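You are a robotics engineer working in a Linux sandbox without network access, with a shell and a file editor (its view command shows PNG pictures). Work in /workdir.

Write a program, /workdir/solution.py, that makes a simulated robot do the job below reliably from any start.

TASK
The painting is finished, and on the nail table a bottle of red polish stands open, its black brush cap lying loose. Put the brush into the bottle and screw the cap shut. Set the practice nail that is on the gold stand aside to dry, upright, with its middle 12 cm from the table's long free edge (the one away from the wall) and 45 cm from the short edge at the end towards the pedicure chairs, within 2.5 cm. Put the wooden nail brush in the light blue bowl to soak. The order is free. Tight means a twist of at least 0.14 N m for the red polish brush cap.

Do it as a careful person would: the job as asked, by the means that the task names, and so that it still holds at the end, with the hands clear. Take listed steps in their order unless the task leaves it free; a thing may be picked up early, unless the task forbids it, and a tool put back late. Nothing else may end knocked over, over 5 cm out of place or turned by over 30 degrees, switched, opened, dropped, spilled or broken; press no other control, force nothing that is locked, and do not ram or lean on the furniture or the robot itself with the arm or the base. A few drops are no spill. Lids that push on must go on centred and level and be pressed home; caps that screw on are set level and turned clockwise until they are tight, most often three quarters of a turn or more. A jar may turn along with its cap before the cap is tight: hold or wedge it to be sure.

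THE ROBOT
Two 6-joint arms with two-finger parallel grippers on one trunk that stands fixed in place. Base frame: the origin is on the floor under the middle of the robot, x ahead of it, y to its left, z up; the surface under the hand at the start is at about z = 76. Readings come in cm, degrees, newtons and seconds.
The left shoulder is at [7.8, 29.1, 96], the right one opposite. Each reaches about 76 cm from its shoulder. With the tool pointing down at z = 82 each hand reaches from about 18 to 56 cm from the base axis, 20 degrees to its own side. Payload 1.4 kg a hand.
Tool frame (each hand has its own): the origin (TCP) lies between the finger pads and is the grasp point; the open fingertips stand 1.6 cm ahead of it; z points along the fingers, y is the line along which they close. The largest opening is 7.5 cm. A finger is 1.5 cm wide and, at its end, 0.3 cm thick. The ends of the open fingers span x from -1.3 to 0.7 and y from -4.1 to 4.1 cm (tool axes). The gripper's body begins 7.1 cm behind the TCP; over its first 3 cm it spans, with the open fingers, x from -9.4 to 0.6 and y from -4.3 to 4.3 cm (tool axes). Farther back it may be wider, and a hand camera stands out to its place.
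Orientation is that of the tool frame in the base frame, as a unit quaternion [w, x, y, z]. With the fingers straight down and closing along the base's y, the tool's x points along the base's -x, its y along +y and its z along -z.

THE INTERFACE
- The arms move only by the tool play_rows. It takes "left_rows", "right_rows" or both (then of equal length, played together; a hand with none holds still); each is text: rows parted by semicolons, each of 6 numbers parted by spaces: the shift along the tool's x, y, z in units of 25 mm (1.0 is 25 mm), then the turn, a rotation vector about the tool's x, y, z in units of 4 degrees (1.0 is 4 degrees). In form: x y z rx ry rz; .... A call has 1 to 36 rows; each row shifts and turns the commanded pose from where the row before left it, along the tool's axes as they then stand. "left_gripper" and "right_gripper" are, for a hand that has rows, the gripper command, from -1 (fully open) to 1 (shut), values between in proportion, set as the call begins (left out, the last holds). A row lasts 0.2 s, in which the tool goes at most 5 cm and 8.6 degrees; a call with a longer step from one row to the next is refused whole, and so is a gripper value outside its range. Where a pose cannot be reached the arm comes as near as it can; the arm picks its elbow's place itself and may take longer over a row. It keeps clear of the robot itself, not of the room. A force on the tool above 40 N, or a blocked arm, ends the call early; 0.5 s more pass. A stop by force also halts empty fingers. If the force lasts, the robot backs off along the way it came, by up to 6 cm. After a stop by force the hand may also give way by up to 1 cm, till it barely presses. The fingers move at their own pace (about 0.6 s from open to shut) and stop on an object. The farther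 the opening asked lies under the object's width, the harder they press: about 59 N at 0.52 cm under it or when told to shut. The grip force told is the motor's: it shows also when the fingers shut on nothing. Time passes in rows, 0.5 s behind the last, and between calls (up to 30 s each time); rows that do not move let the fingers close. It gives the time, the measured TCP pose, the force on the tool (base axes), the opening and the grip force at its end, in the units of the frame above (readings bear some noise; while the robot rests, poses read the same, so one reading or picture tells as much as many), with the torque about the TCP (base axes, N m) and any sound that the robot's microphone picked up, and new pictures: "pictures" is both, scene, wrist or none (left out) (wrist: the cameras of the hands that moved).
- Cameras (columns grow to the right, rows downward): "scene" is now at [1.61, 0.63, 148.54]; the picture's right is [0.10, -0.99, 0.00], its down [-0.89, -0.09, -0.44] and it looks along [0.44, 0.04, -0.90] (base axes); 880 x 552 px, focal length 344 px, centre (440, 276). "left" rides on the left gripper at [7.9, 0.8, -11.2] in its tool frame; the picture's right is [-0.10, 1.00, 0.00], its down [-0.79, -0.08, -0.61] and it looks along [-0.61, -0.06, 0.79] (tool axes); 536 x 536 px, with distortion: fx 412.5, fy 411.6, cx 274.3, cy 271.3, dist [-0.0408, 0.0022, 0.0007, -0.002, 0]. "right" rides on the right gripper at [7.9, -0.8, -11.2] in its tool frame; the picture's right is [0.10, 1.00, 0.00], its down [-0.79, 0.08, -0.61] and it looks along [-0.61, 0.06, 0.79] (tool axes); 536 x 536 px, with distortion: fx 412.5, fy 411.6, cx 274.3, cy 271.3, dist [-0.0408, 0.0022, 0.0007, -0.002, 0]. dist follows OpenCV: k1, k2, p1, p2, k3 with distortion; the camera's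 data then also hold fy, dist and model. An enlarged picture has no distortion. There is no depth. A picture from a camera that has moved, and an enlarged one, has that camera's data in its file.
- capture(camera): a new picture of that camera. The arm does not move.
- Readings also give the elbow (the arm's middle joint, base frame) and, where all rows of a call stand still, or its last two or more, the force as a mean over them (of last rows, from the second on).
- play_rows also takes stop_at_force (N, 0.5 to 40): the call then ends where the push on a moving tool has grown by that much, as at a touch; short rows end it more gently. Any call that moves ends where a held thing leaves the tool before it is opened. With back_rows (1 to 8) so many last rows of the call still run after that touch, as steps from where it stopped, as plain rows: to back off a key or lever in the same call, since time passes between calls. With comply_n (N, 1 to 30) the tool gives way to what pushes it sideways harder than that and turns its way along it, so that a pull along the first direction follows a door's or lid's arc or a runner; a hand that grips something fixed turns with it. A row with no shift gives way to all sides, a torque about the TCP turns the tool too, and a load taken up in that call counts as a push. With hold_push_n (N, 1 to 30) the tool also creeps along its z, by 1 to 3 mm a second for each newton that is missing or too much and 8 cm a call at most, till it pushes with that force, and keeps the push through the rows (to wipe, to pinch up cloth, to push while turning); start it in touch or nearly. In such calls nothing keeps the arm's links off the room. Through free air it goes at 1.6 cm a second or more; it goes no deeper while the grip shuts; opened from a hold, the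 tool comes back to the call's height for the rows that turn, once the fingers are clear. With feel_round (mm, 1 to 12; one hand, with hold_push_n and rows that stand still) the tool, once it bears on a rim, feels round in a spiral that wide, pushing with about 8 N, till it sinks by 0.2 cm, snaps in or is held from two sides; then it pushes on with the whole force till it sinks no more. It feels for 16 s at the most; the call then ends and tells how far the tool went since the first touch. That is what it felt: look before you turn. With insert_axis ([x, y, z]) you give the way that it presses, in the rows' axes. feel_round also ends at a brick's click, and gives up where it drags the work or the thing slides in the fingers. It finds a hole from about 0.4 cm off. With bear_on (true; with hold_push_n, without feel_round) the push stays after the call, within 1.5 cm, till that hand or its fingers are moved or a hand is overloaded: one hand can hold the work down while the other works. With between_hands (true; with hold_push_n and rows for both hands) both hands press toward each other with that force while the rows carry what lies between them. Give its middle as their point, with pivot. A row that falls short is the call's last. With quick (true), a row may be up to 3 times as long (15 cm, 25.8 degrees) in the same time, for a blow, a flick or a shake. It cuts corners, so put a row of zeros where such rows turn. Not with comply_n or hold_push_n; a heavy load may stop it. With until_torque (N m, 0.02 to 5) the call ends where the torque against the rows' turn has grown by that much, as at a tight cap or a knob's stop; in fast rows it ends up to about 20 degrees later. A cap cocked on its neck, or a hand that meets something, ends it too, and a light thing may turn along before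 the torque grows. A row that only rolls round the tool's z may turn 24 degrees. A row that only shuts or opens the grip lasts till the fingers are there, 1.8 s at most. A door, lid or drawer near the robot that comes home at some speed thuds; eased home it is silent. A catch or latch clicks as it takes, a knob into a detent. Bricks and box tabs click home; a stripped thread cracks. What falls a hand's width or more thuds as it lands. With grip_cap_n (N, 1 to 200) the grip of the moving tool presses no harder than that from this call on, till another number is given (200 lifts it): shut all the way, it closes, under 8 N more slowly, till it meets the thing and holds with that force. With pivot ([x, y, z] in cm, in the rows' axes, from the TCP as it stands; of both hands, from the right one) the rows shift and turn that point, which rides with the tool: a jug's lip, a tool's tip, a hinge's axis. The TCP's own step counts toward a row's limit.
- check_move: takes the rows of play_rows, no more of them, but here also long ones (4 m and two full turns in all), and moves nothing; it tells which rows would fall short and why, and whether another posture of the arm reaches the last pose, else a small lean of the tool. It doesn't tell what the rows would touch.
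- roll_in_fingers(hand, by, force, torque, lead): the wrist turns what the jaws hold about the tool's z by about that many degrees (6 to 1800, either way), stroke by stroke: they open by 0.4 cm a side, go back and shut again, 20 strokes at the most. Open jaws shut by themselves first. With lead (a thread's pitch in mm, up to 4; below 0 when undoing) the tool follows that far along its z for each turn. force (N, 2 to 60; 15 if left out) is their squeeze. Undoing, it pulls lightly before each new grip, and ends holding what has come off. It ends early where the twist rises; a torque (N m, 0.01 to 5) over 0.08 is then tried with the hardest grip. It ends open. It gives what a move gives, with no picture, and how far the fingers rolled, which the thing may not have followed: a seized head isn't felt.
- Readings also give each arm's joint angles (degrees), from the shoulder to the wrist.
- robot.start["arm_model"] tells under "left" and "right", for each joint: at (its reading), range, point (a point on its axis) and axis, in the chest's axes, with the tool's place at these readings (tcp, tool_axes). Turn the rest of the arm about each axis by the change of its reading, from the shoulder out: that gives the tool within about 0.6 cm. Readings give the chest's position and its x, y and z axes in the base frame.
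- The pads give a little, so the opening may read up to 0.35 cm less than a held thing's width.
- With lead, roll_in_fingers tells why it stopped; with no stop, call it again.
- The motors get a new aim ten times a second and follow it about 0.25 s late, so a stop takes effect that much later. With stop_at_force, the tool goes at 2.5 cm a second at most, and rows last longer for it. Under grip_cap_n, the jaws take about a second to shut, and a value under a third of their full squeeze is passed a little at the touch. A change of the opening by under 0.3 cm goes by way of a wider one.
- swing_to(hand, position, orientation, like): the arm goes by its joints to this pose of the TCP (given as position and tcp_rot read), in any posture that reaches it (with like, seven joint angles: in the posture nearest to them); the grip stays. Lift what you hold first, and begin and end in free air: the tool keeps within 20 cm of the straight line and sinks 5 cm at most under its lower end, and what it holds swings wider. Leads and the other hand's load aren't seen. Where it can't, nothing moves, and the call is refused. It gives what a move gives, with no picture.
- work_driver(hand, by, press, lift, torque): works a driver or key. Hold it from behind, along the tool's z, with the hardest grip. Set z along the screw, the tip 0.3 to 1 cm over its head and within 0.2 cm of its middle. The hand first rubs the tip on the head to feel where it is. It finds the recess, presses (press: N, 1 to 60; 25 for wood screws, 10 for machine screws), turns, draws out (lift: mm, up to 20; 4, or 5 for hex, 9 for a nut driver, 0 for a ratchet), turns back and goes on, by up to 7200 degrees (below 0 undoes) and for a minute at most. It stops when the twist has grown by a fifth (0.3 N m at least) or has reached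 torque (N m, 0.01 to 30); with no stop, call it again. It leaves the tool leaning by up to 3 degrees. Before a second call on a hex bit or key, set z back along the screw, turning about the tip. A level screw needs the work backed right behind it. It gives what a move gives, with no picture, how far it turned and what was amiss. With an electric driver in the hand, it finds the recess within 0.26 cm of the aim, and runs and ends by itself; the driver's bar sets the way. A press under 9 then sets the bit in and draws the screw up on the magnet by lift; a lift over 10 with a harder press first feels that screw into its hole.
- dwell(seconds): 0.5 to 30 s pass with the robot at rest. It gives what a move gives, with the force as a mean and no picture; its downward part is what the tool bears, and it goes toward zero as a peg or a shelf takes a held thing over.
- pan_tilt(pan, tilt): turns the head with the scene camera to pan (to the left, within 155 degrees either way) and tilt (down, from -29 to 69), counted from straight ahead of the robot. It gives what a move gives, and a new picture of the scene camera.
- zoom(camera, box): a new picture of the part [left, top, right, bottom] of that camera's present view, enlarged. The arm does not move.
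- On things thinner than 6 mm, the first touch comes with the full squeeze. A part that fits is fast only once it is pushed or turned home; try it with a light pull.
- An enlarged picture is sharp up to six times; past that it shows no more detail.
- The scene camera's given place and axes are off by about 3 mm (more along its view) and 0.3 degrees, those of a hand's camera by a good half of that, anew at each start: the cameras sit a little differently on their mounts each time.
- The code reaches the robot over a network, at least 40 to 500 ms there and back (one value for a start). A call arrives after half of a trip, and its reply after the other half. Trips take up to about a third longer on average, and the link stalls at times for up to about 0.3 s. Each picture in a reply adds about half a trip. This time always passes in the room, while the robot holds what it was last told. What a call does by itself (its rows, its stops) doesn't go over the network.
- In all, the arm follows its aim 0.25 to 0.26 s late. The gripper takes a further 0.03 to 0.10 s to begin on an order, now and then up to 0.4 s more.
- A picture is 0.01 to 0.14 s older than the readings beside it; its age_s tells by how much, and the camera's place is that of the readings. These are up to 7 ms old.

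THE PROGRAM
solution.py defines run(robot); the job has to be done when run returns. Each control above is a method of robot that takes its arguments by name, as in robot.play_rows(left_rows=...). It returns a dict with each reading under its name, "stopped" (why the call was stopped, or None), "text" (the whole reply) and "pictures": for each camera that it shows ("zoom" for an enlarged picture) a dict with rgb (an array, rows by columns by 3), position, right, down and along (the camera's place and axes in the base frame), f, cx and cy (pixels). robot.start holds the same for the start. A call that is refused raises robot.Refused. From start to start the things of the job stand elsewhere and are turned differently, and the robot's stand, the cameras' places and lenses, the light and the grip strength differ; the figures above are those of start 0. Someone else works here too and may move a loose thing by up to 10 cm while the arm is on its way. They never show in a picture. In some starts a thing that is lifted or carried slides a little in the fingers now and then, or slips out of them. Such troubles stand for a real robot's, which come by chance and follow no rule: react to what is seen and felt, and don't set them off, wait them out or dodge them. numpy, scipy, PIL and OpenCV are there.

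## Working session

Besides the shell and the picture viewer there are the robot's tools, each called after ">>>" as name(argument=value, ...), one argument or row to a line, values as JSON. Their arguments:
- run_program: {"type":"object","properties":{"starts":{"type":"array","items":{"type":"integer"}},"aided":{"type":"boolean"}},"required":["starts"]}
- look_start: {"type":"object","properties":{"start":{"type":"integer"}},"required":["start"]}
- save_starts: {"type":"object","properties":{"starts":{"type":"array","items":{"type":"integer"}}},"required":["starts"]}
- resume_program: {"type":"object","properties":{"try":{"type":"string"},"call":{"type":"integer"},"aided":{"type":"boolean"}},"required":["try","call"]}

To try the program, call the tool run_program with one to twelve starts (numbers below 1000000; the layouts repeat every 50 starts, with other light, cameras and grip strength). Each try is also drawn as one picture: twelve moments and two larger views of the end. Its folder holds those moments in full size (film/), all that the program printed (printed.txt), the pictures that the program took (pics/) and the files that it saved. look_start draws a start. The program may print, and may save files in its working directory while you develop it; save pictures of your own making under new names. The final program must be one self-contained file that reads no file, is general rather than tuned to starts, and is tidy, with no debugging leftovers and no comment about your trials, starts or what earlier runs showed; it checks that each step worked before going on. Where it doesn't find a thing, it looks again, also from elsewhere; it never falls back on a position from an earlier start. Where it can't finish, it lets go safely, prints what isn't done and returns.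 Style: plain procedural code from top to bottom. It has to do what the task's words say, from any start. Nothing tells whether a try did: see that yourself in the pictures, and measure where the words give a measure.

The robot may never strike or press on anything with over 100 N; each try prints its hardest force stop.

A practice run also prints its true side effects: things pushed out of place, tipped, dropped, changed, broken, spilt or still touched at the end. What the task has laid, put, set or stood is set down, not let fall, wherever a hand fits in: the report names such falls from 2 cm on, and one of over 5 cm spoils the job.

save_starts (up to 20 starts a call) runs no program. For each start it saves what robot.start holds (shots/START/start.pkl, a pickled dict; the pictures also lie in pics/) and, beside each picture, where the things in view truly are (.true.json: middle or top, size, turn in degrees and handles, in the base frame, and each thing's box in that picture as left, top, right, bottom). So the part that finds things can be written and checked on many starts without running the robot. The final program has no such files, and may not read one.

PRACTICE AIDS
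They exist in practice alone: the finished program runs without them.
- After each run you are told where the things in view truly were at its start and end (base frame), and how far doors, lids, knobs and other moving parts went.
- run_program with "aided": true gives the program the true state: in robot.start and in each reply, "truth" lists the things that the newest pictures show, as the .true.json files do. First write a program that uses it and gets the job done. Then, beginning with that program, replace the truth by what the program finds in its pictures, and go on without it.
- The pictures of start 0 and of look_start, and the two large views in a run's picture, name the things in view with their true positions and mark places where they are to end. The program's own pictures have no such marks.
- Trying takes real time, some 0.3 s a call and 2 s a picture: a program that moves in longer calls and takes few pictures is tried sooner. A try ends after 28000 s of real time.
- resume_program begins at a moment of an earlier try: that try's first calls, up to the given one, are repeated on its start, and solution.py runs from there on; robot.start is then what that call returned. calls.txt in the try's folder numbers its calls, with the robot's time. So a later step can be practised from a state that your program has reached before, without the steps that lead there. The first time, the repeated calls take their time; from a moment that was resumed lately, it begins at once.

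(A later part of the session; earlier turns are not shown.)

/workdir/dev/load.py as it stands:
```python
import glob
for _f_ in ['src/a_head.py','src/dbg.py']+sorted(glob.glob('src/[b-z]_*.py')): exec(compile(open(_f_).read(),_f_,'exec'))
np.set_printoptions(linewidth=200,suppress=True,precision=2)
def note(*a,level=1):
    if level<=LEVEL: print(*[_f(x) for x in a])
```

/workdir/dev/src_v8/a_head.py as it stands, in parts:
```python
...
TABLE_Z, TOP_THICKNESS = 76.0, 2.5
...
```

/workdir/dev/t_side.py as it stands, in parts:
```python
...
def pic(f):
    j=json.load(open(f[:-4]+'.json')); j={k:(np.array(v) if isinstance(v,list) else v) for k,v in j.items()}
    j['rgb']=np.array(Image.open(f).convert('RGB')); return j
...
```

View /workdir/pics/end_076.png

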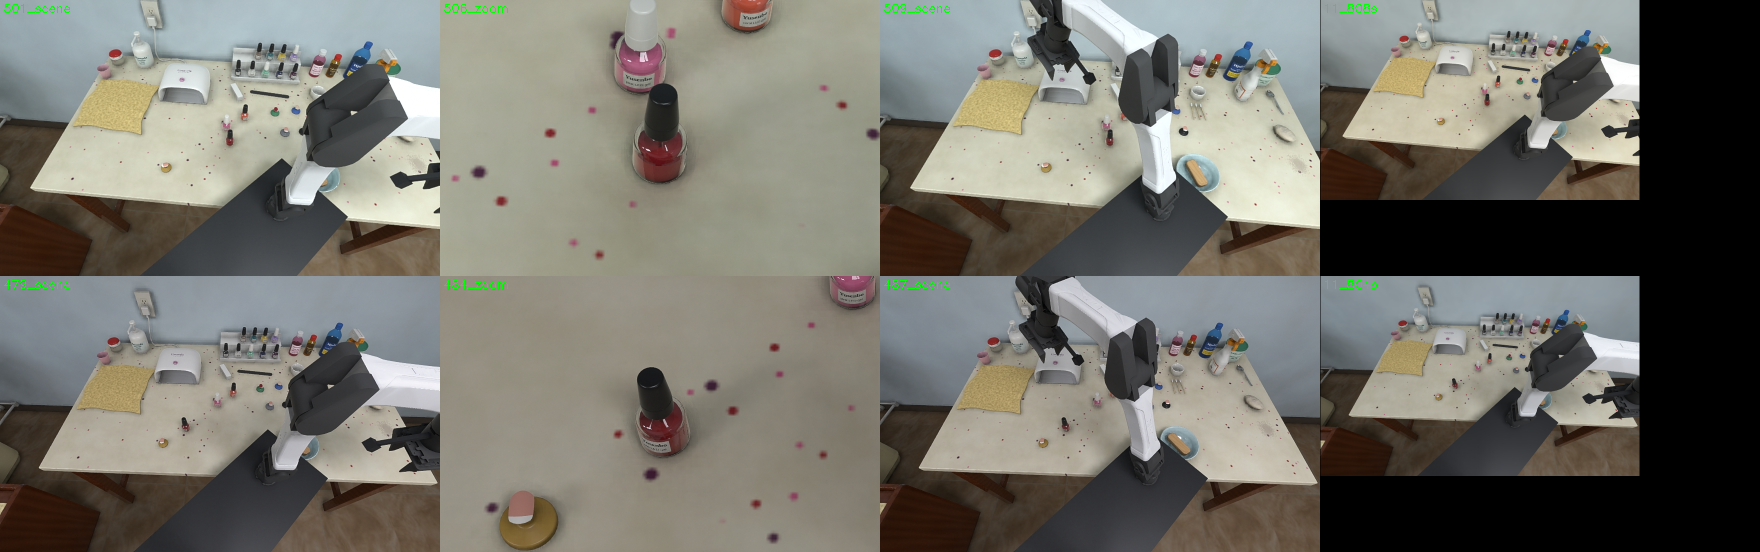

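>>> run_program(
  starts=[4032,4033,4034,4035,4086,4037,4038,4039,4040,4041,4042,4043],
)

```text
start 4032: the program ran to its end; ended at 649 s after 344 calls; force stops 0; side effects: none; picture: runs/077_start4032/film.png
truly, at the start (base frame, cm): red polish middle [48.6, 17.9, 78.4], turned -27.0 degrees; practice nail on the gold stand middle [57.9, -12.4, 77.3], turned 179.0 degrees; nail table top [65.5, -7.5, 76.0], turned 0.0 degrees; nail brush middle [56.8, 10.1, 77.7], turned -154.0 degrees; soak bowl middle [39.4, -19.6, 78.8], turned 108.0 degrees; red polish brush cap middle [45.3, -10.1, 77.1], turned 0.0 degrees; pink polish brush cap middle [60.0, 0.0, 80.2], turned -90.0 degrees; practice nail on the grey stand middle [59.7, -23.5, 77.3], turned 0.0 degrees; pink polish middle [60.0, 0.0, 78.4], turned -90.0 degrees; coral polish brush cap middle [66.0, -7.0, 80.2], turned -70.0 degrees; coral polish middle [66.0, -7.0, 78.4], turned -70.0 degrees
truly, at the end (base frame, cm): red polish middle [49.2, 17.8, 78.4], turned -33.0 degrees; practice nail on the gold stand middle [40.1, 19.8, 77.3], turned -102.0 degrees; nail table top [65.5, -7.5, 76.0], turned 0.0 degrees; nail brush middle [39.4, -19.8, 79.3], turned 5.0 degrees; soak bowl middle [39.4, -19.6, 78.8], turned 108.0 degrees
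truly, parts that move: nail lamp key slides from 0 (shut) to 2 (open) mm: -0 at the start, -0 to -0 on the way, -0 at the end
The cap is tight after 367 degrees, at 0.64 N m.
Setback in putting the nail brush in the bowl: the brush is no longer where it was.
All three jobs are done.

start 4033: the program ran to its end; ended at 649 s after 427 calls; force stops 0; side effects: none; picture: runs/077_start4033/film.png
truly, at the start (base frame, cm): red polish middle [35.0, -3.2, 78.4], turned 4.0 degrees; practice nail on the gold stand middle [56.4, -18.9, 77.3], turned 180.0 degrees; nail table top [65.5, -12.5, 76.0], turned 0.0 degrees; nail brush middle [64.0, 22.4, 77.7], turned 45.0 degrees; soak bowl middle [34.5, -20.7, 78.8], turned -90.0 degrees; red polish brush cap middle [45.3, -15.1, 77.1], turned 0.0 degrees; pink polish brush cap middle [60.0, -5.0, 80.2], turned -90.0 degrees; pink polish middle [60.0, -5.0, 78.4], turned -90.0 degrees; coral polish brush cap middle [66.0, -12.0, 80.2], turned -70.0 degrees; coral polish middle [66.0, -12.0, 78.4], turned -70.0 degrees
truly, at the end (base frame, cm): red polish middle [36.1, -2.0, 78.4], turned 5.0 degrees; practice nail on the gold stand middle [40.1, 14.8, 77.3], turned -165.0 degrees; nail table top [65.5, -12.5, 76.0], turned 0.0 degrees; nail brush middle [34.5, -20.8, 79.4], turned -56.0 degrees; soak bowl middle [34.5, -20.7, 78.8], turned -90.0 degrees
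truly, parts that move: nail lamp key slides from 0 (shut) to 2 (open) mm: -0 at the start, -0 to -0 on the way, -0 at the end; massage lotion pump slides from 0 (shut) to 13 (open) mm: -0 at the start, -0 to -0 on the way, -0 at the end
The cap is tight after 375 degrees, at 0.77 N m.
Setback in setting the practice nail aside: the stand is no longer where it was.
All three jobs are done.

start 4034: the program ran to its end; ended at 643 s after 399 calls; force stops 0; side effects: none; picture: runs/077_start4034/film.png
truly, at the start (base frame, cm): red polish middle [40.9, 14.0, 78.4], turned 110.0 degrees; practice nail on the gold stand middle [64.8, -2.3, 77.3], turned 127.0 degrees; nail table top [72.8, 5.7, 76.0], turned 45.0 degrees; nail brush middle [45.0, 28.1, 77.7], turned 60.0 degrees; soak bowl middle [61.6, -28.2, 78.8], turned -35.0 degrees; nail lamp key middle [60.8, 32.5, 85.9], slid to -0.0 (shut 0.0, open 0.2); pink polish brush cap middle [63.6, 7.1, 80.2], turned -45.0 degrees; pink polish middle [63.6, 7.1, 78.4], turned -45.0 degrees; yellow hand towel middle [35.7, 47.3, 76.3], its own corners [[35.4, 25.8, 76.3], [55.8, 45.4, 76.3], [36.5, 66.8, 76.3], [16.1, 47.2, 76.3]], 100% lying open; red polish brush cap middle [60.4, -10.5, 77.1], turned 45.0 degrees; nail lamp middle [63.6, 35.4, 80.8], turned 45.0 degrees
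truly, at the end (base frame, cm): red polish middle [40.7, 14.4, 78.4], turned 146.0 degrees; practice nail on the gold stand middle [34.9, 7.4, 77.3], turned 146.0 degrees; nail table top [72.8, 5.7, 76.0], turned 45.0 degrees; nail brush middle [61.7, -28.0, 79.4], turned -13.0 degrees; soak bowl middle [61.6, -28.2, 78.8], turned -35.0 degrees
truly, parts that move: nail lamp key slides from 0 (shut) to 2 (open) mm: -0 at the start, -0 to -0 on the way, -0 at the end; massage lotion pump slides from 0 (shut) to 13 (open) mm: -0 at the start, -0 to -0 on the way, -0 at the end
The cap is tight after 367 degrees, at 0.66 N m.
All three jobs are done.

start 4035: the program ran to its end; ended at 763 s after 416 calls; force stops 0; side effects: none; picture: runs/077_start4035/film.png
truly, at the start (base frame, cm): red polish middle [46.0, 12.9, 78.4], turned -169.0 degrees; practice nail on the gold stand middle [56.4, 3.0, 77.3], turned 50.0 degrees; nail table top [65.8, 12.7, 76.0], turned 45.0 degrees; nail brush middle [54.2, 20.7, 77.7], turned -114.0 degrees; soak bowl middle [62.6, -22.0, 78.8], turned -141.0 degrees; pink polish brush cap middle [56.6, 14.1, 80.2], turned -45.0 degrees; pink polish middle [56.6, 14.1, 78.4], turned -45.0 degrees; nail lamp key middle [53.7, 39.6, 85.9], slid to -0.0 (shut 0.0, open 0.2); red polish brush cap middle [53.3, -3.4, 77.1], turned 45.0 degrees; coral polish brush cap middle [65.8, 13.4, 80.2], turned -25.0 degrees; coral polish middle [65.8, 13.4, 78.4], turned -25.0 degrees; nail lamp middle [56.6, 42.4, 80.8], turned 45.0 degrees
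truly, at the end (base frame, cm): red polish middle [46.2, 12.7, 78.4], turned -146.0 degrees; practice nail on the gold stand middle [28.6, 13.8, 77.3], turned -46.0 degrees; nail table top [65.8, 12.7, 76.0], turned 45.0 degrees; nail brush middle [62.6, -21.8, 79.3], turned 1.0 degrees; soak bowl middle [62.6, -22.0, 78.8], turned -141.0 degrees
truly, parts that move: nail lamp key slides from 0 (shut) to 2 (open) mm: -0 at the start, -0 to -0 on the way, -0 at the end; massage lotion pump slides from 0 (shut) to 13 (open) mm: -0 at the start, -0 to -0 on the way, -0 at the end; dial turns from 0 (shut) to 355 (open) degrees: 0 at the start, 0 to 0 on the way, 0 at the end
The cap is tight after 377 degrees, at 0.60 N m.
All three jobs are done.

start 4086: the program ran to its end; ended at 592 s after 368 calls; force stops 0; side effects: lotion was pushed out of place; picture: runs/077_start4086/film.png
truly, at the start (base frame, cm): red polish middle [43.1, 5.5, 78.4], turned 100.0 degrees; practice nail on the gold stand middle [63.9, 2.7, 77.3], turned 179.0 degrees; nail table top [65.8, 12.7, 76.0], turned 45.0 degrees; nail brush middle [36.8, 18.6, 77.7], turned 128.0 degrees; soak bowl middle [63.2, -23.5, 78.8], turned -139.0 degrees; pink polish brush cap middle [56.6, 14.1, 80.2], turned -45.0 degrees; pink polish middle [56.6, 14.1, 78.4], turned -45.0 degrees; red polish brush cap middle [53.3, -3.4, 77.1], turned 45.0 degrees; nail lamp key middle [53.7, 39.6, 85.9], slid to -0.0 (shut 0.0, open 0.2); coral polish brush cap middle [65.8, 13.4, 80.2], turned -25.0 degrees; coral polish middle [65.8, 13.4, 78.4], turned -25.0 degrees; nail lamp middle [56.6, 42.4, 80.8], turned 45.0 degrees
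truly, at the end (base frame, cm): red polish middle [43.5, 5.5, 78.4], turned 92.0 degrees; practice nail on the gold stand middle [28.8, 13.4, 77.3], turned 158.0 degrees; nail table top [65.8, 12.7, 76.0], turned 45.0 degrees; nail brush middle [63.3, -23.3, 79.4], turned 171.0 degrees; soak bowl middle [63.2, -23.5, 78.8], turned -139.0 degrees
truly, parts that move: nail lamp key slides from 0 (shut) to 2 (open) mm: -0 at the start, -0 to -0 on the way, -0 at the end; massage lotion pump slides from 0 (shut) to 13 (open) mm: -0 at the start, -0 to -0 on the way, -0 at the end; dial turns from 0 (shut) to 355 (open) degrees: 0 at the start, 0 to 0 on the way, 0 at the end
The cap is tight after 372 degrees, at 0.66 N m.
Setback in putting the nail brush in the bowl: the brush is no longer where it was.
Setback in setting the practice nail aside: the left arm stopped short (stopped in row 17 (left hand): the held thing left the tool).
All three jobs are done.

start 4037: the program ran to its end; ended at 516 s after 297 calls; force stops 0; side effects: none; picture: runs/077_start4037/film.png
truly, at the start (base frame, cm): red polish middle [41.5, 12.3, 78.4], turned -103.0 degrees; practice nail on the gold stand middle [51.8, -2.6, 77.3], turned 80.0 degrees; nail table top [65.5, -7.5, 76.0], turned 0.0 degrees; nail brush middle [58.7, 27.0, 77.7], turned 107.0 degrees; soak bowl middle [40.4, -20.5, 78.8], turned -61.0 degrees; red polish brush cap middle [45.3, -10.1, 77.1], turned 0.0 degrees; pink polish brush cap middle [60.0, 0.0, 80.2], turned -90.0 degrees; pink polish middle [60.0, 0.0, 78.4], turned -90.0 degrees; coral polish brush cap middle [66.0, -7.0, 80.2], turned -70.0 degrees; practice nail on the grey stand middle [59.7, -23.5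, 77.3], turned 0.0 degrees
truly, at the end (base frame, cm): red polish middle [41.2, 12.4, 78.4], turned -104.0 degrees; practice nail on the gold stand middle [39.8, 20.2, 77.3], turned 4.0 degrees; nail table top [65.5, -7.5, 76.0], turned 0.0 degrees; nail brush middle [40.6, -20.7, 79.3], turned 146.0 degrees; soak bowl middle [40.4, -20.5, 78.8], turned -61.0 degrees
truly, parts that move: nail lamp key slides from 0 (shut) to 2 (open) mm: -0 at the start, -0 to -0 on the way, -0 at the end; massage lotion pump slides from 0 (shut) to 13 (open) mm: -0 at the start, -0 to -0 on the way, -0 at the end
The cap is tight after 365 degrees, at 0.62 N m.
All three jobs are done.

start 4038: the program ran to its end; ended at 588 s after 381 calls; force stops 0; side effects: none; picture: runs/077_start4038/film.png
truly, at the start (base frame, cm): red polish middle [52.8, 7.0, 78.4], turned -28.0 degrees; practice nail on the gold stand middle [55.3, -7.4, 77.3], turned -97.0 degrees; nail table top [65.5, -7.5, 76.0], turned 0.0 degrees; nail brush middle [53.1, 15.3, 77.7], turned -143.0 degrees; soak bowl middle [41.3, -31.4, 78.8], turned -12.0 degrees; red polish brush cap middle [45.3, -10.1, 77.1], turned 0.0 degrees; pink polish brush cap middle [60.0, 0.0, 80.2], turned -90.0 degrees; practice nail on the grey stand middle [59.7, -23.5, 77.3], turned 0.0 degrees; pink polish middle [60.0, 0.0, 78.4], turned -90.0 degrees; coral polish brush cap middle [66.0, -7.0, 80.2], turned -70.0 degrees; coral polish middle [66.0, -7.0, 78.4], turned -70.0 degrees
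truly, at the end (base frame, cm): red polish middle [53.6, 6.8, 78.4], turned -12.0 degrees; practice nail on the gold stand middle [40.0, 19.8, 77.3], turned -64.0 degrees; nail table top [65.5, -7.5, 76.0], turned 0.0 degrees; nail brush middle [41.2, -31.4, 79.4], turned -105.0 degrees; soak bowl middle [41.3, -31.4, 78.8], turned -11.0 degrees
truly, parts that move: nail lamp key slides from 0 (shut) to 2 (open) mm: -0 at the start, -0 to -0 on the way, -0 at the end
The cap is tight after 380 degrees, at 0.66 N m.
All three jobs are done.

start 4039: the program ran to its end; ended at 524 s after 352 calls; force stops 0; side effects: none; picture: runs/077_start4039/film.png
truly, at the start (base frame, cm): red polish middle [57.2, 8.5, 78.4], turned -136.0 degrees; practice nail on the gold stand middle [56.1, -17.1, 77.3], turned 66.0 degrees; nail table top [60.5, -7.5, 76.0], turned 0.0 degrees; nail brush middle [42.7, 18.6, 77.7], turned 103.0 degrees; soak bowl middle [34.2, -21.4, 78.8], turned -124.0 degrees; red polish brush cap middle [40.3, -10.1, 77.1], turned 0.0 degrees; pink polish brush cap middle [55.0, 0.0, 80.2], turned -90.0 degrees; practice nail on the grey stand middle [54.7, -23.5, 77.3], turned 0.0 degrees; pink polish middle [55.0, 0.0, 78.4], turned -90.0 degrees; coral polish brush cap middle [61.0, -7.0, 80.2], turned -70.0 degrees; coral polish middle [61.0, -7.0, 78.4], turned -70.0 degrees; practice nail on the black stand middle [55.9, -31.0, 77.3], turned 0.0 degrees; practice nail on the green stand middle [65.0, -20.0, 77.3], turned 0.0 degrees
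truly, at the end (base frame, cm): red polish middle [57.7, 8.7, 78.4], turned -124.0 degrees; practice nail on the gold stand middle [35.0, 19.9, 77.3], turned 159.0 degrees; nail table top [60.5, -7.5, 76.0], turned 0.0 degrees; nail brush middle [34.1, -21.1, 79.4], turned 168.0 degrees; soak bowl middle [34.2, -21.4, 78.8], turned -124.0 degrees
truly, parts that move: nail lamp key slides from 0 (shut) to 2 (open) mm: -0 at the start, -0 to -0 on the way, -0 at the end
The cap is tight after 380 degrees, at 0.71 N m.
All three jobs are done.

start 4040: the program ran to its end; ended at 451 s after 315 calls; force stops 0; side effects: none; picture: runs/077_start4040/film.png
truly, at the start (base frame, cm): red polish middle [37.8, 14.5, 78.4], turned -40.0 degrees; practice nail on the gold stand middle [56.2, -12.1, 77.3], turned 87.0 degrees; nail table top [65.5, -7.5, 76.0], turned 0.0 degrees; nail brush middle [53.8, 12.9, 77.7], turned 178.0 degrees; soak bowl middle [42.5, -30.5, 78.8], turned -145.0 degrees; red polish brush cap middle [45.3, -10.1, 77.1], turned 0.0 degrees; pink polish brush cap middle [60.0, 0.0, 80.2], turned -90.0 degrees; pink polish middle [60.0, 0.0, 78.4], turned -90.0 degrees; coral polish brush cap middle [66.0, -7.0, 80.2], turned -70.0 degrees; practice nail on the grey stand middle [59.7, -23.5, 77.3], turned 0.0 degrees
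truly, at the end (base frame, cm): red polish middle [38.5, 15.1, 78.4], turned -41.0 degrees; practice nail on the gold stand middle [39.6, 19.9, 77.3], turned 35.0 degrees; nail table top [65.5, -7.5, 76.0], turned 0.0 degrees; nail brush middle [42.5, -30.6, 79.4], turned -180.0 degrees; soak bowl middle [42.5, -30.5, 78.8], turned -145.0 degrees
truly, parts that move: nail lamp key slides from 0 (shut) to 2 (open) mm: -0 at the start, -0 to -0 on the way, -0 at the end
The cap is tight after 367 degrees, at 0.56 N m.
All three jobs are done.

start 4041: the program ran to its end; ended at 556 s after 353 calls; force stops 0; side effects: none; picture: runs/077_start4041/film.png
truly, at the start (base frame, cm): red polish middle [39.8, 9.4, 78.4], turned 3.0 degrees; practice nail on the gold stand middle [63.8, -8.2, 77.3], turned -162.0 degrees; nail table top [65.5, -2.5, 76.0], turned 0.0 degrees; nail brush middle [58.6, 21.6, 77.7], turned -138.0 degrees; soak bowl middle [37.7, -19.6, 78.8], turned -68.0 degrees; red polish brush cap middle [45.3, -5.1, 77.1], turned 0.0 degrees; pink polish brush cap middle [60.0, 5.0, 80.2], turned -90.0 degrees; pink polish middle [60.0, 5.0, 78.4], turned -90.0 degrees; practice nail on the grey stand middle [59.7, -18.5, 77.3], turned 0.0 degrees
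truly, at the end (base frame, cm): red polish middle [40.0, 9.5, 78.4], turned 1.0 degrees; practice nail on the gold stand middle [39.9, 25.4, 77.3], turned -145.0 degrees; nail table top [65.5, -2.5, 76.0], turned 0.0 degrees; nail brush middle [40.0, -27.5, 79.4], turned 126.0 degrees; soak bowl middle [40.1, -27.3, 78.8], turned -71.0 degrees
truly, parts that move: nail lamp key slides from 0 (shut) to 2 (open) mm: -0 at the start, -0 to -0 on the way, -0 at the end
Setback in screwing the red polish shut: the bowl is no longer where it was.
The cap is tight after 377 degrees, at 0.72 N m.
All three jobs are done.

start 4042: the program ran to its end; ended at 490 s after 331 calls; force stops 0; side effects: none; picture: runs/077_start4042/film.png
truly, at the start (base frame, cm): red polish middle [47.0, -3.3, 78.4], turned -128.0 degrees; practice nail on the gold stand middle [63.9, -3.7, 77.3], turned 41.0 degrees; nail table top [65.8, 5.6, 76.0], turned 45.0 degrees; nail brush middle [44.7, 25.9, 77.7], turned -49.0 degrees; soak bowl middle [59.7, -30.1, 78.8], turned -90.0 degrees; red polish brush cap middle [53.3, -10.5, 77.1], turned 45.0 degrees; pink polish brush cap middle [56.6, 7.1, 80.2], turned -45.0 degrees; pink polish middle [56.6, 7.1, 78.4], turned -45.0 degrees; nail lamp key middle [53.7, 32.5, 85.9], slid to -0.0 (shut 0.0, open 0.2); coral polish brush cap middle [65.8, 6.3, 80.2], turned -25.0 degrees
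truly, at the end (base frame, cm): red polish middle [48.1, -3.5, 78.4], turned -138.0 degrees; practice nail on the gold stand middle [28.4, 6.8, 77.3], turned 81.0 degrees; nail table top [65.8, 5.6, 76.0], turned 45.0 degrees; nail brush middle [59.8, -29.9, 79.4], turned -3.0 degrees; soak bowl middle [59.7, -30.1, 78.8], turned -90.0 degrees
truly, parts that move: nail lamp key slides from 0 (shut) to 2 (open) mm: -0 at the start, -0 to -0 on the way, -0 at the end; dial turns from 0 (shut) to 355 (open) degrees: 0 at the start, 0 to 0 on the way, 0 at the end; massage lotion pump slides from 0 (shut) to 13 (open) mm: -0 at the start, -0 to -0 on the way, -0 at the end
The cap is tight after 377 degrees, at 0.60 N m.
All three jobs are done.

start 4043: the program ran to its end; ended at 525 s after 351 calls; force stops 0; side effects: none; picture: runs/077_start4043/film.png
truly, at the start (base frame, cm): red polish middle [42.5, 6.3, 78.4], turned 13.0 degrees; practice nail on the gold stand middle [65.3, -13.2, 77.3], turned 169.0 degrees; nail table top [70.5, -7.5, 76.0], turned 0.0 degrees; nail brush middle [57.0, 20.2, 77.7], turned 127.0 degrees; soak bowl middle [41.4, -26.3, 78.8], turned 71.0 degrees; red polish brush cap middle [50.3, -10.1, 77.1], turned 0.0 degrees; pink polish brush cap middle [65.0, 0.0, 80.2], turned -90.0 degrees
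truly, at the end (base frame, cm): red polish middle [42.6, 6.6, 78.4], turned 3.0 degrees; practice nail on the gold stand middle [44.8, 19.6, 77.3], turned -169.0 degrees; nail table top [70.5, -7.5, 76.0], turned 0.0 degrees; nail brush middle [41.4, -26.4, 79.4], turned 175.0 degrees; soak bowl middle [41.4, -26.3, 78.8], turned 71.0 degrees
truly, parts that move: nail lamp key slides from 0 (shut) to 2 (open) mm: -0 at the start, -0 to -0 on the way, -0 at the end
The cap is tight after 375 degrees, at 0.59 N m.
Setback in putting the nail brush in the bowl: the brush is no longer where it was.
All three jobs are done.
```

View /workdir/runs/077_start4086/film.png

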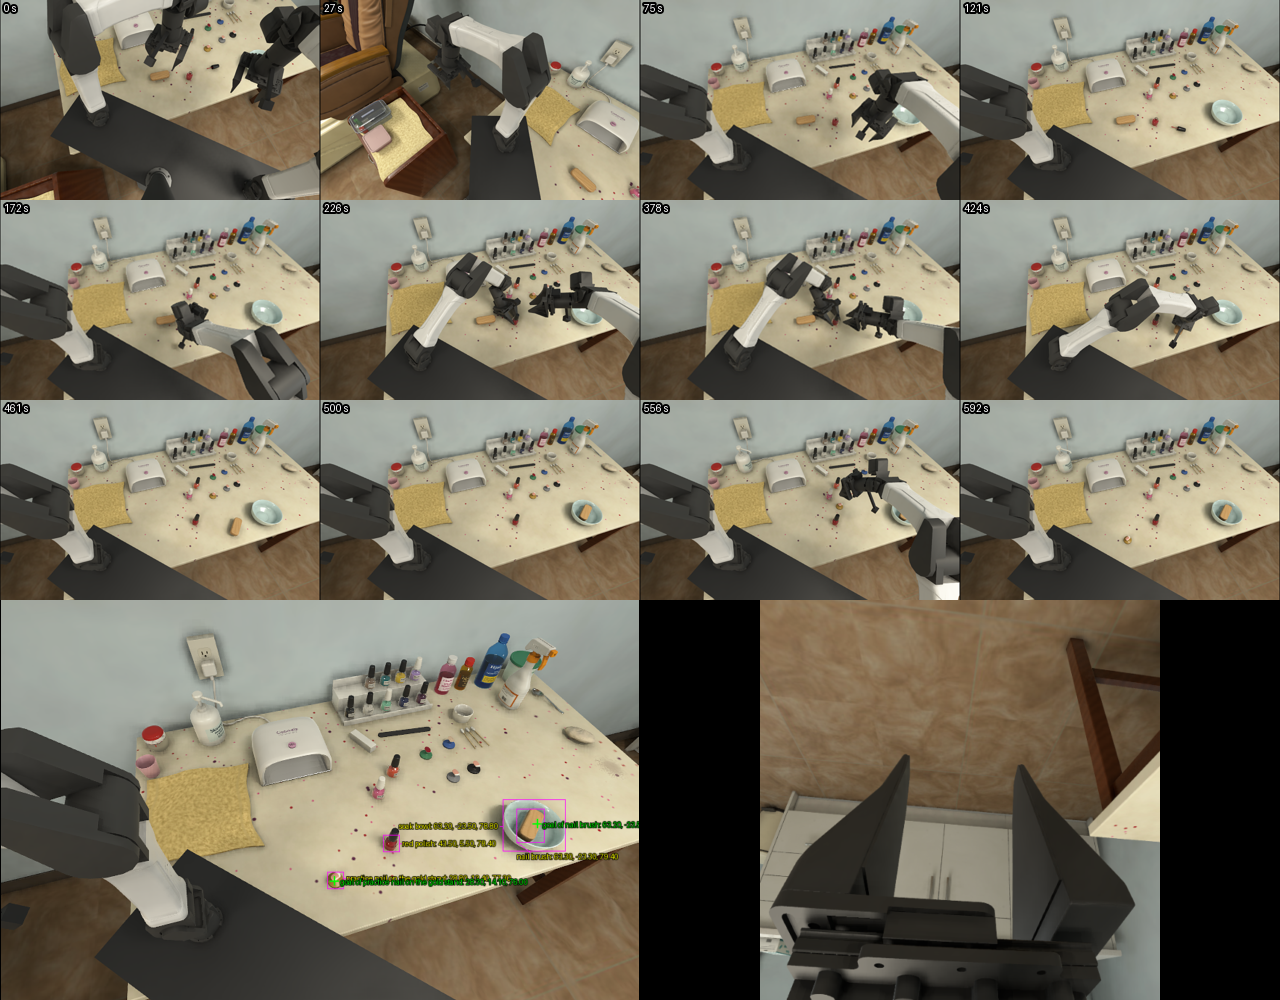

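```bash
cd /workdir; cat src/f_survey.py; ls runs/077_start4086/pics/*scene.png | xargs -n1 basename | tr '\n' ' '; grep -l -i "lotion" shots/36/*/*.json shots/36/*.json 2>/dev/null
```

```text
# ---------------------------------------------------------------- looking round

HIGH = 12.0  # an empty hand crosses the table at this height
FOUND = 0.5  # the least fit at which a thing counts as seen
HAND_EYE = np.array([[7.9, 0, -11.2]])  # about where a hand's camera sits in the tool frame


def arm_solids(world):
    """Boxes round the upper arms and forearms."""
    cube = box_points(*[(-4.5, 4.5)] * 3, 9)
    points = [forward(hand, read_joints(world, hand))[1] for hand in SIDE]
    return [np.vstack([arm[link] + cube, arm[link + 1] + cube]) for arm in points for link in (1, 2)]


def hold_out(world, hand, azimuth, reach, height, lean=5, yaw=0):
    """Bring the hand to a place in free air, told from its shoulder."""
    pose = pose_at(shoulder(hand) * [1, 1, 0] + reach * heading(azimuth) + (TABLE_Z + height) * UP,
                   tool_axes(azimuth + yaw, lean))
    if np.linalg.norm(origin(pose) - origin(true_pose(world, hand))) > 4:
        travel(world, hand, pose, HIGH + 2)


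def park(world):
    """Turn both arms out to the sides, along the table's edge."""
    facing = 0 if world["table"] is None else bearing(world["table"]["axes"][:, 0])
    for hand, side in SIDE.items():
        hold_out(world, hand, np.clip(facing + 90 * side, -135, 135), 29, 26, 20)


def turn_head(world, pan):
    reply = world["robot"].pan_tilt(pan=float(pan), tilt=55)
    return tinted(world, "scene", reply["pictures"]["scene"])


def scene_look(world):
    return tinted(world, "scene", world["robot"].capture(camera="scene")["pictures"]["scene"])


def work_area(world):
    """Points of the table within about an arm's length."""
    ground = grid_points(MAP_CORNER, MAP_SHAPE, 1 / CELL)[::4, ::4]
    near = np.minimum(*[distance(ground, shoulder(hand)) for hand in SIDE]) < 76
    return ground[near & (np.hypot(ground[..., 0], ground[..., 1]) < 82) & (table_margin(world, ground) > 0)]


def find_table(world):
    """Measure the table, and leave the head turned to where the work is."""
    facing = 0.0
    for _ in range(2):
        park(world)
        world["table"] = fit_table([turn_head(world, facing + pan) for pan in (0, -45, 45)])
        if world["table"] is None:
            raise RuntimeError("the table is not seen")
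        facing = bearing(world["table"]["axes"][:, 0])
        if abs(facing) < 15:
            break
    turn_head(world, bearing(work_area(world).mean(0)))


def scene_tiles(world, view):
    """Enlarged pictures that together cover the work area."""
    size = np.array(view["rgb"].shape[1::-1])
    tile = size * min(view["f"] / 1100, 1)
    area = work_area(world)
    pixels = project(view, area[abs((area - area.mean(0))[:, :2] @ world["table"]["axes"][:, 1]) < 50])
    low, high = pixels.min(0).clip(0, size - tile), (pixels.max(0) - tile).clip(0, size - tile)
    lefts, tops = [np.linspace(a, b, int(np.ceil(abs(b - a) / (0.85 * c))) + 1) for a, b, c in zip(low, high, tile)]
    for left in lefts:
        for top in tops:
            box = [int(left), int(top), int(left + tile[0]), int(top + tile[1])]
            yield tinted(world, "scene", world["robot"].zoom(camera="scene", box=box)["pictures"]["zoom"])


def note_things(world, pictures, view=None):
    """Add what these pictures show of the things not yet found; the scene view serves for a closer look."""
    things = world["things"]
    for name in PARTS:
        if name in things or (name == "capped bottle" and (not world["seated"] or {"bottle", "cap"} <= things.keys())) \
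                or (name in ("bottle", "cap") and "capped bottle" in things):
            continue
        place, fits = find_thing(world, pictures, name)
        if max(fits) > FOUND / 2 and view is not None and name in ("bottle", "capped bottle", "cap"):
            close = enlarge(world, "scene", view, [*place[:2], TABLE_Z + 3], 6)
            place, fits = fit_resting(tinted(world, "scene", close), name, place)
        if min(fits) > FOUND:
            things[name] = place
        world.setdefault("fits", {})[name] = np.array(fits)  # DEBUG
    if "capped bottle" in things:
        things.pop("bottle", None)
        things.pop("cap", None)


def look_over(world):
    """Search the work area with the scene camera for things, and for spots to steer the hands by."""
    view = scene_look(world)
    tiles = list(scene_tiles(world, view))
    for spot in np.vstack([find_spots(tile, 130) for tile in tiles]):
        if not (distance(world["spots"], spot) < 0.4).any():
            world["spots"] = np.vstack([world["spots"], spot])
    note_things(world, tiles, view)
    return view


def look_from_hand(world, hand):
    """Pictures of the work area from several poses of a hand, which also teach the arm's faults."""
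    side = SIDE[hand]
    middle = bearing(work_area(world).mean(0) - shoulder(hand))
    pictures = []
    for swing, reach, lean, yaw in ((15, 28, 5, 0), (0, 34, -10, -70), (-10, 44, 30, 0), (15, 38, 0, 60)):
        hold_out(world, hand, middle + side * swing, reach, 17, lean, side * yaw)
        pictures.append(tinted(world, hand, hand_look(world, hand)))
    park(world)
    return pictures


def missing(world):
    found = world["things"].keys()
    return {"stand", "brush", "bowl", *([] if "capped bottle" in found else ["bottle", "cap"])} - found


def search_round(world, middle, radius):
    """Look with the hands' cameras at all of the table round a place, or until a missing thing shows."""
    space, wanted = free_space(world), missing(world)
    points = grid_points(middle[:2] - radius, (11, 11), 5 / radius).reshape(-1, 3)
    points = points[distance(points, middle) < radius]
    axes = tool_axes(TURNS[::2].repeat(3), 0, [0, -25, 25] * 12)
    poses = pose_at(points[::3, None] + (HIGH + 6) * UP, axes).reshape(-1, 4, 4)
    costs = np.array([pose_costs(world, hand, poses, opening(world, hand), space) for hand in SIDE])
    eyes = placed(HAND_EYE, poses)
    lines = (points - eyes) @ poses[:, :3, :3]
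    shown = (abs(lines[..., :2] / lines[..., 2:] + [0.33, 0]) < [0.13, 0.35]).all(-1)  # ahead of the fingertips
    shown &= clearance(space, np.linspace(points, eyes, 25, axis=-2)) > 0.5
    worth = (1 + 20 * (distance(points, middle) < 0.5)) * (table_margin(world, points) > 1)
    while wanted and missing(world) == wanted:
        gains = shown @ worth - costs / 4
        side, best = np.unravel_index(gains.argmax(), gains.shape)
        if gains.max() < 0:
            return
        hand = list(SIDE)[side]
        travel(world, hand, poses[best], HIGH + 2)
        note(" search", hand, origin(poses[best]), bearing(-poses[best, :3, 0]), gains.max(), (worth > 0).sum())  # DEBUG
        note_things(world, [tinted(world, hand, hand_look(world, hand))])
        park(world)
        worth = worth * ~shown[best]


def draw_map(world, views):
    world["clutter"] = clutter_heights(world, views)
    ground = grid_points(MAP_CORNER, MAP_SHAPE, 1 / CELL)
    bare = np.any([sample(paint(view, "table"), project(view, ground)) > 0 for view in views], 0)
    world["bare"] = ndimage.binary_closing(ndimage.binary_opening(bare), iterations=6)


def survey(world):
    """Find the things anew, with the arms to the sides and then ahead.

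    For what is still missing, the hands look round where it last was, behind the bowl, and all over."""
    park(world)
    things = world["things"] = {}
    views = [look_over(world)]
    if missing(world):
        for hand in SIDE:
            hold_out(world, hand, 0, 44, 30, 30)
        views.append(look_over(world))
        park(world)
    for name, place in world["last seen"].items():
        if name in missing(world):
            search_round(world, place, 12)
    if missing(world) and "bowl" in things:
        search_round(world, things["bowl"] + 9 * heading(bearing(things["bowl"])), 6)
    for hand in SIDE:
        if missing(world):
            note_things(world, look_from_hand(world, hand))
    world["last seen"].update(things)
    draw_map(world, views)
    note("survey", *[x for n, p in world["things"].items() for x in ("|", n, p[:2].round(1), world["fits"][n]) if n not in world.get("was", {}) or distance(p, world["was"][n]) > 0.4], "missing", [n for n in world.get("was", {}) if n not in world["things"]]); world["was"] = dict(world["things"])  # DEBUG


def check_places(world, picture):
    """Object if the picture shows bare table where a thing should stand, unless that has proved a false alarm."""
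    bare = (paint(picture, "table") > 0) & ~silhouette(picture, arm_solids(world))
    for name, place in world["things"].items():
        points = placed(PARTS[name][0][1], resting_pose(name, *place))
        depth = (points.mean(0) - picture["position"]) @ picture["along"]
        patch = cv2.distanceTransform((bare & silhouette(picture, [points])).astype(np.uint8), cv2.DIST_L2, 3).max()
        note("   bare", name, patch * depth / picture["f"], level=1 if patch * depth / picture["f"] > 0.35 else 3)  # DEBUG
        if patch * depth / picture["f"] > 0.65 and all(distance(place, old) > 0.6 for old in world["doubted"]):
            world["doubted"].append(place)
            raise RuntimeError("the %s is no longer where it was" % name)


def watch(world, hand):
    """Check the scene, and give the picture of the hand's camera."""
    check_places(world, scene_look(world))
    return tinted(world, hand, hand_look(world, hand))


def find_again(world, picture, name):
    """How far a hand's picture shows a thing from where it is thought to be."""
    place, fits = fit_resting(picture, name, world["things"][name])
    shift = (place - world["things"][name]) * [1, 1, 0]
    note("  again", name, place - world["things"][name], np.array(fits))  # DEBUG
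    if min(fits) < FOUND / 2 or np.linalg.norm(shift) > 1.5:
        raise RuntimeError("the %s is not where it was seen" % name)
    return shift


000_scene.png 004_scene.png 005_scene.png 006_scene.png 010_scene.png 011_scene.png 012_scene.png 013_scene.png 014_scene.png 048_scene.png 051_scene.png 061_scene.png 072_scene.png 082_scene.png 085_scene.png 096_scene.png 104_scene.png 136_scene.png 145_scene.png 148_scene.png 157_scene.png 269_scene.png 277_scene.png 280_scene.png 287_scene.png 297_scene.png 305_scene.png 308_scene.png 310_scene.png 318_scene.png 321_scene.png 328_scene.png 338_scene.png 347_scene.png 350_scene.png 363_scene.png 371_scene.png 374_scene.png 383_scene.png 392_scene.png 
```

```bash
cd /workdir && python3 - <<'EOF'
from PIL import Image, ImageDraw
d='runs/077_start4086/pics/'
ns=[14,48,287,310,328,338,347,350,363,371,374,383,392]
out=Image.new('RGB',(5*360,3*330))
for i,n in enumerate(ns):
    im=Image.open(d+'%03d_scene.png'%n).convert('RGB').crop((190,70,370,235)).resize((360,330),Image.LANCZOS)
    ImageDraw.Draw(im).text((4,4),str(n),fill=(255,0,0)); out.paste(im,(360*(i%5),330*(i//5)))
out.save('pics/lotion_4086.png')
EOF
sed -n '300,345p' runs/077_start4086/calls.txt | cut -c1-150
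```

```text
300 485.3 s capture
301 486.8 s play_rows
302 487.8 s play_rows
303 488.9 s play_rows
304 490.1 s play_rows
305 491.2 s play_rows
306 493.4 s play_rows
307 495.4 s play_rows
308 500.2 s play_rows
309 500.4 s capture
310 500.8 s zoom
311 501.2 s zoom
312 501.5 s zoom
313 501.9 s zoom
314 502.7 s zoom
315 511.8 s play_rows
316 513.9 s play_rows
317 515.4 s play_rows
318 515.8 s capture
319 516.1 s capture
320 518.2 s play_rows
321 518.5 s capture
322 518.8 s capture
323 519.9 s play_rows
324 521.0 s play_rows
325 522.0 s play_rows
326 523.1 s play_rows
327 524.6 s play_rows
328 527.4 s play_rows
329 532.3 s play_rows
330 534.0 s dwell
331 542.2 s play_rows
332 543.7 s play_rows
333 544.6 s swing_to
334 544.9 s capture
335 545.2 s zoom
336 545.6 s zoom
337 546.0 s zoom
338 546.3 s zoom
339 547.1 s zoom
340 554.0 s play_rows
341 555.5 s play_rows
342 555.8 s capture
343 556.1 s capture
344 558.0 s play_rows
345 558.3 s capture
```

View /workdir/pics/lotion_4086.png

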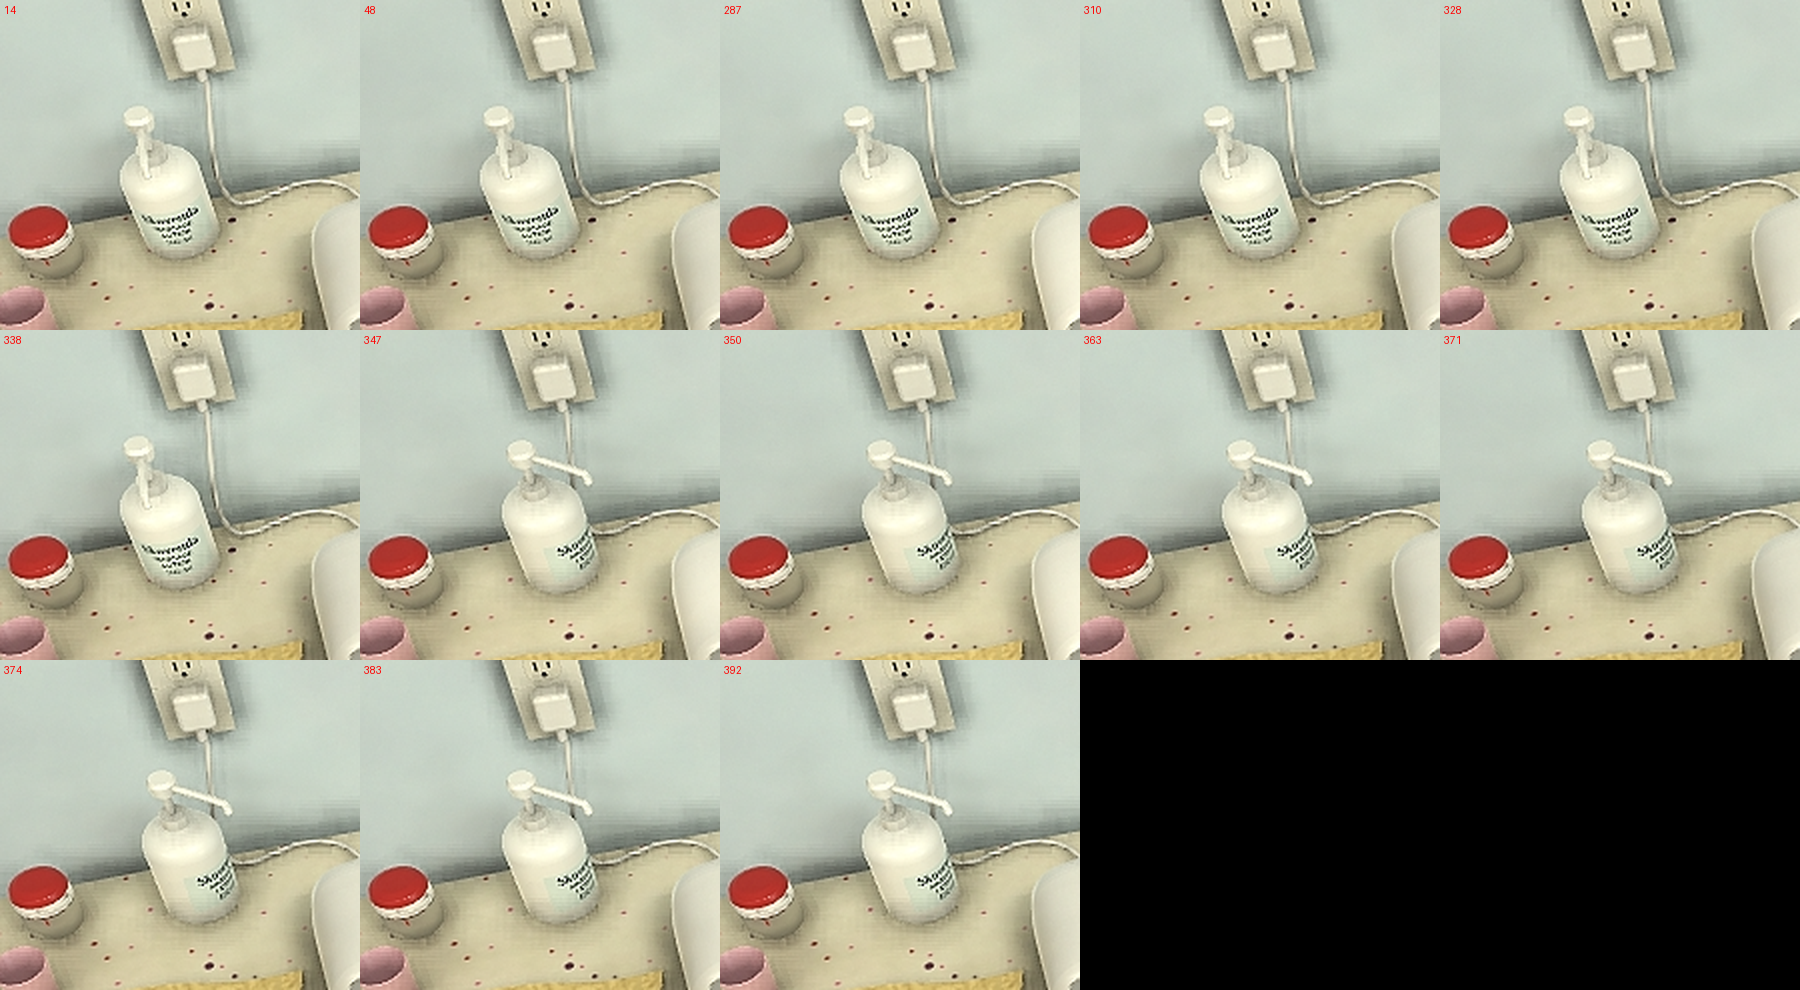

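```bash
cd /workdir && python3 - <<'EOF'
import json,glob
import numpy as np
seen={}
for f in glob.glob('shots/*/**/*.true.json',recursive=True):
    j=json.load(open(f))
    L=j if isinstance(j,list) else j.get('things',j)
    items=L if isinstance(L,list) else [dict(v,name=k) for k,v in L.items()]
    tab=[t for t in items if t.get('name')=='nail table']
    if not tab: continue
    T=tab[0]; c=np.array(T.get('top',T.get('middle'))); a=np.radians(T.get('turn',T.get('turned',0)))
    R=np.array([[np.cos(a),-np.sin(a)],[np.sin(a),np.cos(a)]])
    for t in items:
        if 'middle' in t and 'size' in t and t['name'] not in seen:
            m=np.array(t['middle']); seen[t['name']]=(((m[:2]-c[:2])@R).round(1),round(m[2]+t['size'][2]/2-76,1),t['size'])
for k,v in seen.items(): print(k,v)
EOF
head -c 600 $(ls shots/36/pics/*scene*.true.json 2>/dev/null | head -1); ls runs/*_start*36/world*.pkl runs/*_start*86/world*.pkl 2>/dev/null | tail -12
```

```text
{"time_s": 0.0, "things": [{"name": "red polish", "centre": [43.1, 5.5, 78.4], "size": [3.4, 3.4, 4.9], "yaw": 100.0, "tilt": 0, "foot_top_z": [76.0, 80.9], "box": [482, 212, 502, 237]}, {"name": "practice nail on the gold stand", "centre": [63.9, 2.7, 77.3], "size": [3.8, 3.8, 2.6], "yaw": 179.0, "tilt": 0, "foot_top_z": [76.0, 78.6], "box": [522, 134, 541, 155]}, {"name": "nail table", "top": [65.8, 12.7, 76.0], "size": [72.0, 140.0], "yaw": 45.0}, {"name": "nail brush", "centre": [36.8, 18.6, 77.7], "size": [9.5, 3.6, 3.4], "yaw": 128.0, "tilt": 0, "foot_top_z": [76.0, 79.4], "box": [386, 2runs/052_start1036/world480.pkl
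runs/052_start1036/world499.pkl
runs/052_start1036/world538.pkl
runs/052_start1036/world573.pkl
runs/052_start1036/world618.pkl
runs/067_start2036/world080.pkl
runs/067_start2036/world120.pkl
runs/067_start2036/world225.pkl
runs/067_start2036/world422.pkl
runs/067_start2036/world468.pkl
runs/067_start2036/world509.pkl
runs/067_start2036/world552.pkl
```

```bash
cd /workdir && python3 - <<'EOF'
import json,glob
import numpy as np
seen={}
for f in glob.glob('shots/*/**/*.true.json',recursive=True)+glob.glob('runs/*/pics/*.true.json')[:3000]:
    items=json.load(open(f))['things']
    tab=[t for t in items if t.get('name')=='nail table']
    if not tab: continue
    T=tab[0]; c=np.array(T['top']); a=np.radians(T['yaw'])
    R=np.array([[np.cos(a),-np.sin(a)],[np.sin(a),np.cos(a)]])
    for t in items:
        if 'centre' in t and 'foot_top_z' in t and t['name'] not in seen:
            m=np.array(t['centre']); seen[t['name']]=(((m[:2]-c[:2])@R).round(1),round(t['foot_top_z'][1]-76,1),t['size'])
for k,v in seen.items(): print(k,v)
EOF
cat > dev/t_lotion.py <<'EOF'
exec(open('dev/t_side.py').read().split("UPR=")[0])
LEVEL=0
p=pic('runs/077_start4086/pics/338_scene.png')
def ray(u,v): return p['along']+(u-p['cx'])/p['f']*p['right']+(v-p['cy'])/p['f']*p['down']
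def at(u,v,h):
    r=ray(u,v); return p['position']+r*(TABLE_Z+h-p['position'][2])/r[2]
foot=at(190+185/2,70+(565-330)/2,0); print('foot',foot)
for h in (14,16,18,20): print(h,'head',at(190+138/2,70+(447-330)/2,h).round(1),'spout',at(190+147/2,70+(503-330)/2,h-1).round(1))
EOF
python3 dev/t_lotion.py
```

```text
red polish (array([-5.6, 13.2]), 4.9, [3.4, 3.4, 4.9])
practice nail on the gold stand (array([ -9. , -10.6]), 2.6, [3.8, 3.8, 2.6])
nail brush (array([-2.4, 25.2]), 3.4, [9.5, 3.6, 3.4])
soak bowl (array([-22.8, -25.6]), 5.6, [14.0, 13.6, 5.6])
red polish brush cap (array([-20.2,  -2.6]), 2.7, [2.2, 2.2, 6.8])
pink polish brush cap (array([-5.5,  7.5]), 7.6, [2.2, 2.2, 6.8])
pink polish (array([-5.5,  7.5]), 4.9, [3.4, 3.4, 4.9])
practice nail on the grey stand (array([ -5.8, -16. ]), 2.6, [3.8, 3.8, 2.6])
coral polish brush cap (array([0.5, 0.5]), 7.6, [2.2, 2.2, 6.8])
coral polish (array([0.5, 0.5]), 4.9, [3.4, 3.4, 4.9])
practice nail on the green stand (array([  4.5, -12.5]), 2.6, [3.8, 3.8, 2.6])
practice nail on the black stand (array([ -4.6, -23.5]), 2.6, [3.8, 3.8, 2.6])
nail lamp (array([14.5, 27.5]), 9.7, [16.0, 21.0, 9.7])
lotion cup (array([20.4, 67.5]), 5.0, [5.4, 5.1, 5.0])
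massage lotion bottle (array([32. , 51.5]), 12.2, [8.4, 8.4, 12.2])
nail lamp plug (array([36.8, 44.5]), 22.0, [3.6, 4.0, 4.0])
kitchen timer (array([31.5, 65.5]), 3.4, [6.2, 6.2, 3.4])
practice nail on the blue stand (array([  6.5, -21.5]), 2.6, [3.8, 3.8, 2.6])
cotton swab (array([  7. , -28.5]), 0.9, [9.0, 0.9, 0.9])
white buffer block (array([14.5,  4.5]), 2.5, [9.0, 2.5, 2.5])
foot [51.56 72.73 76.  ]
14 head [53.5 75.6 90. ] spout [47.9 69.8 89. ]
16 head [51.8 73.2 92. ] spout [46.4 67.6 91. ]
18 head [50.1 70.8 94. ] spout [44.8 65.4 93. ]
20 head [48.3 68.3 96. ] spout [43.3 63.2 95. ]
```

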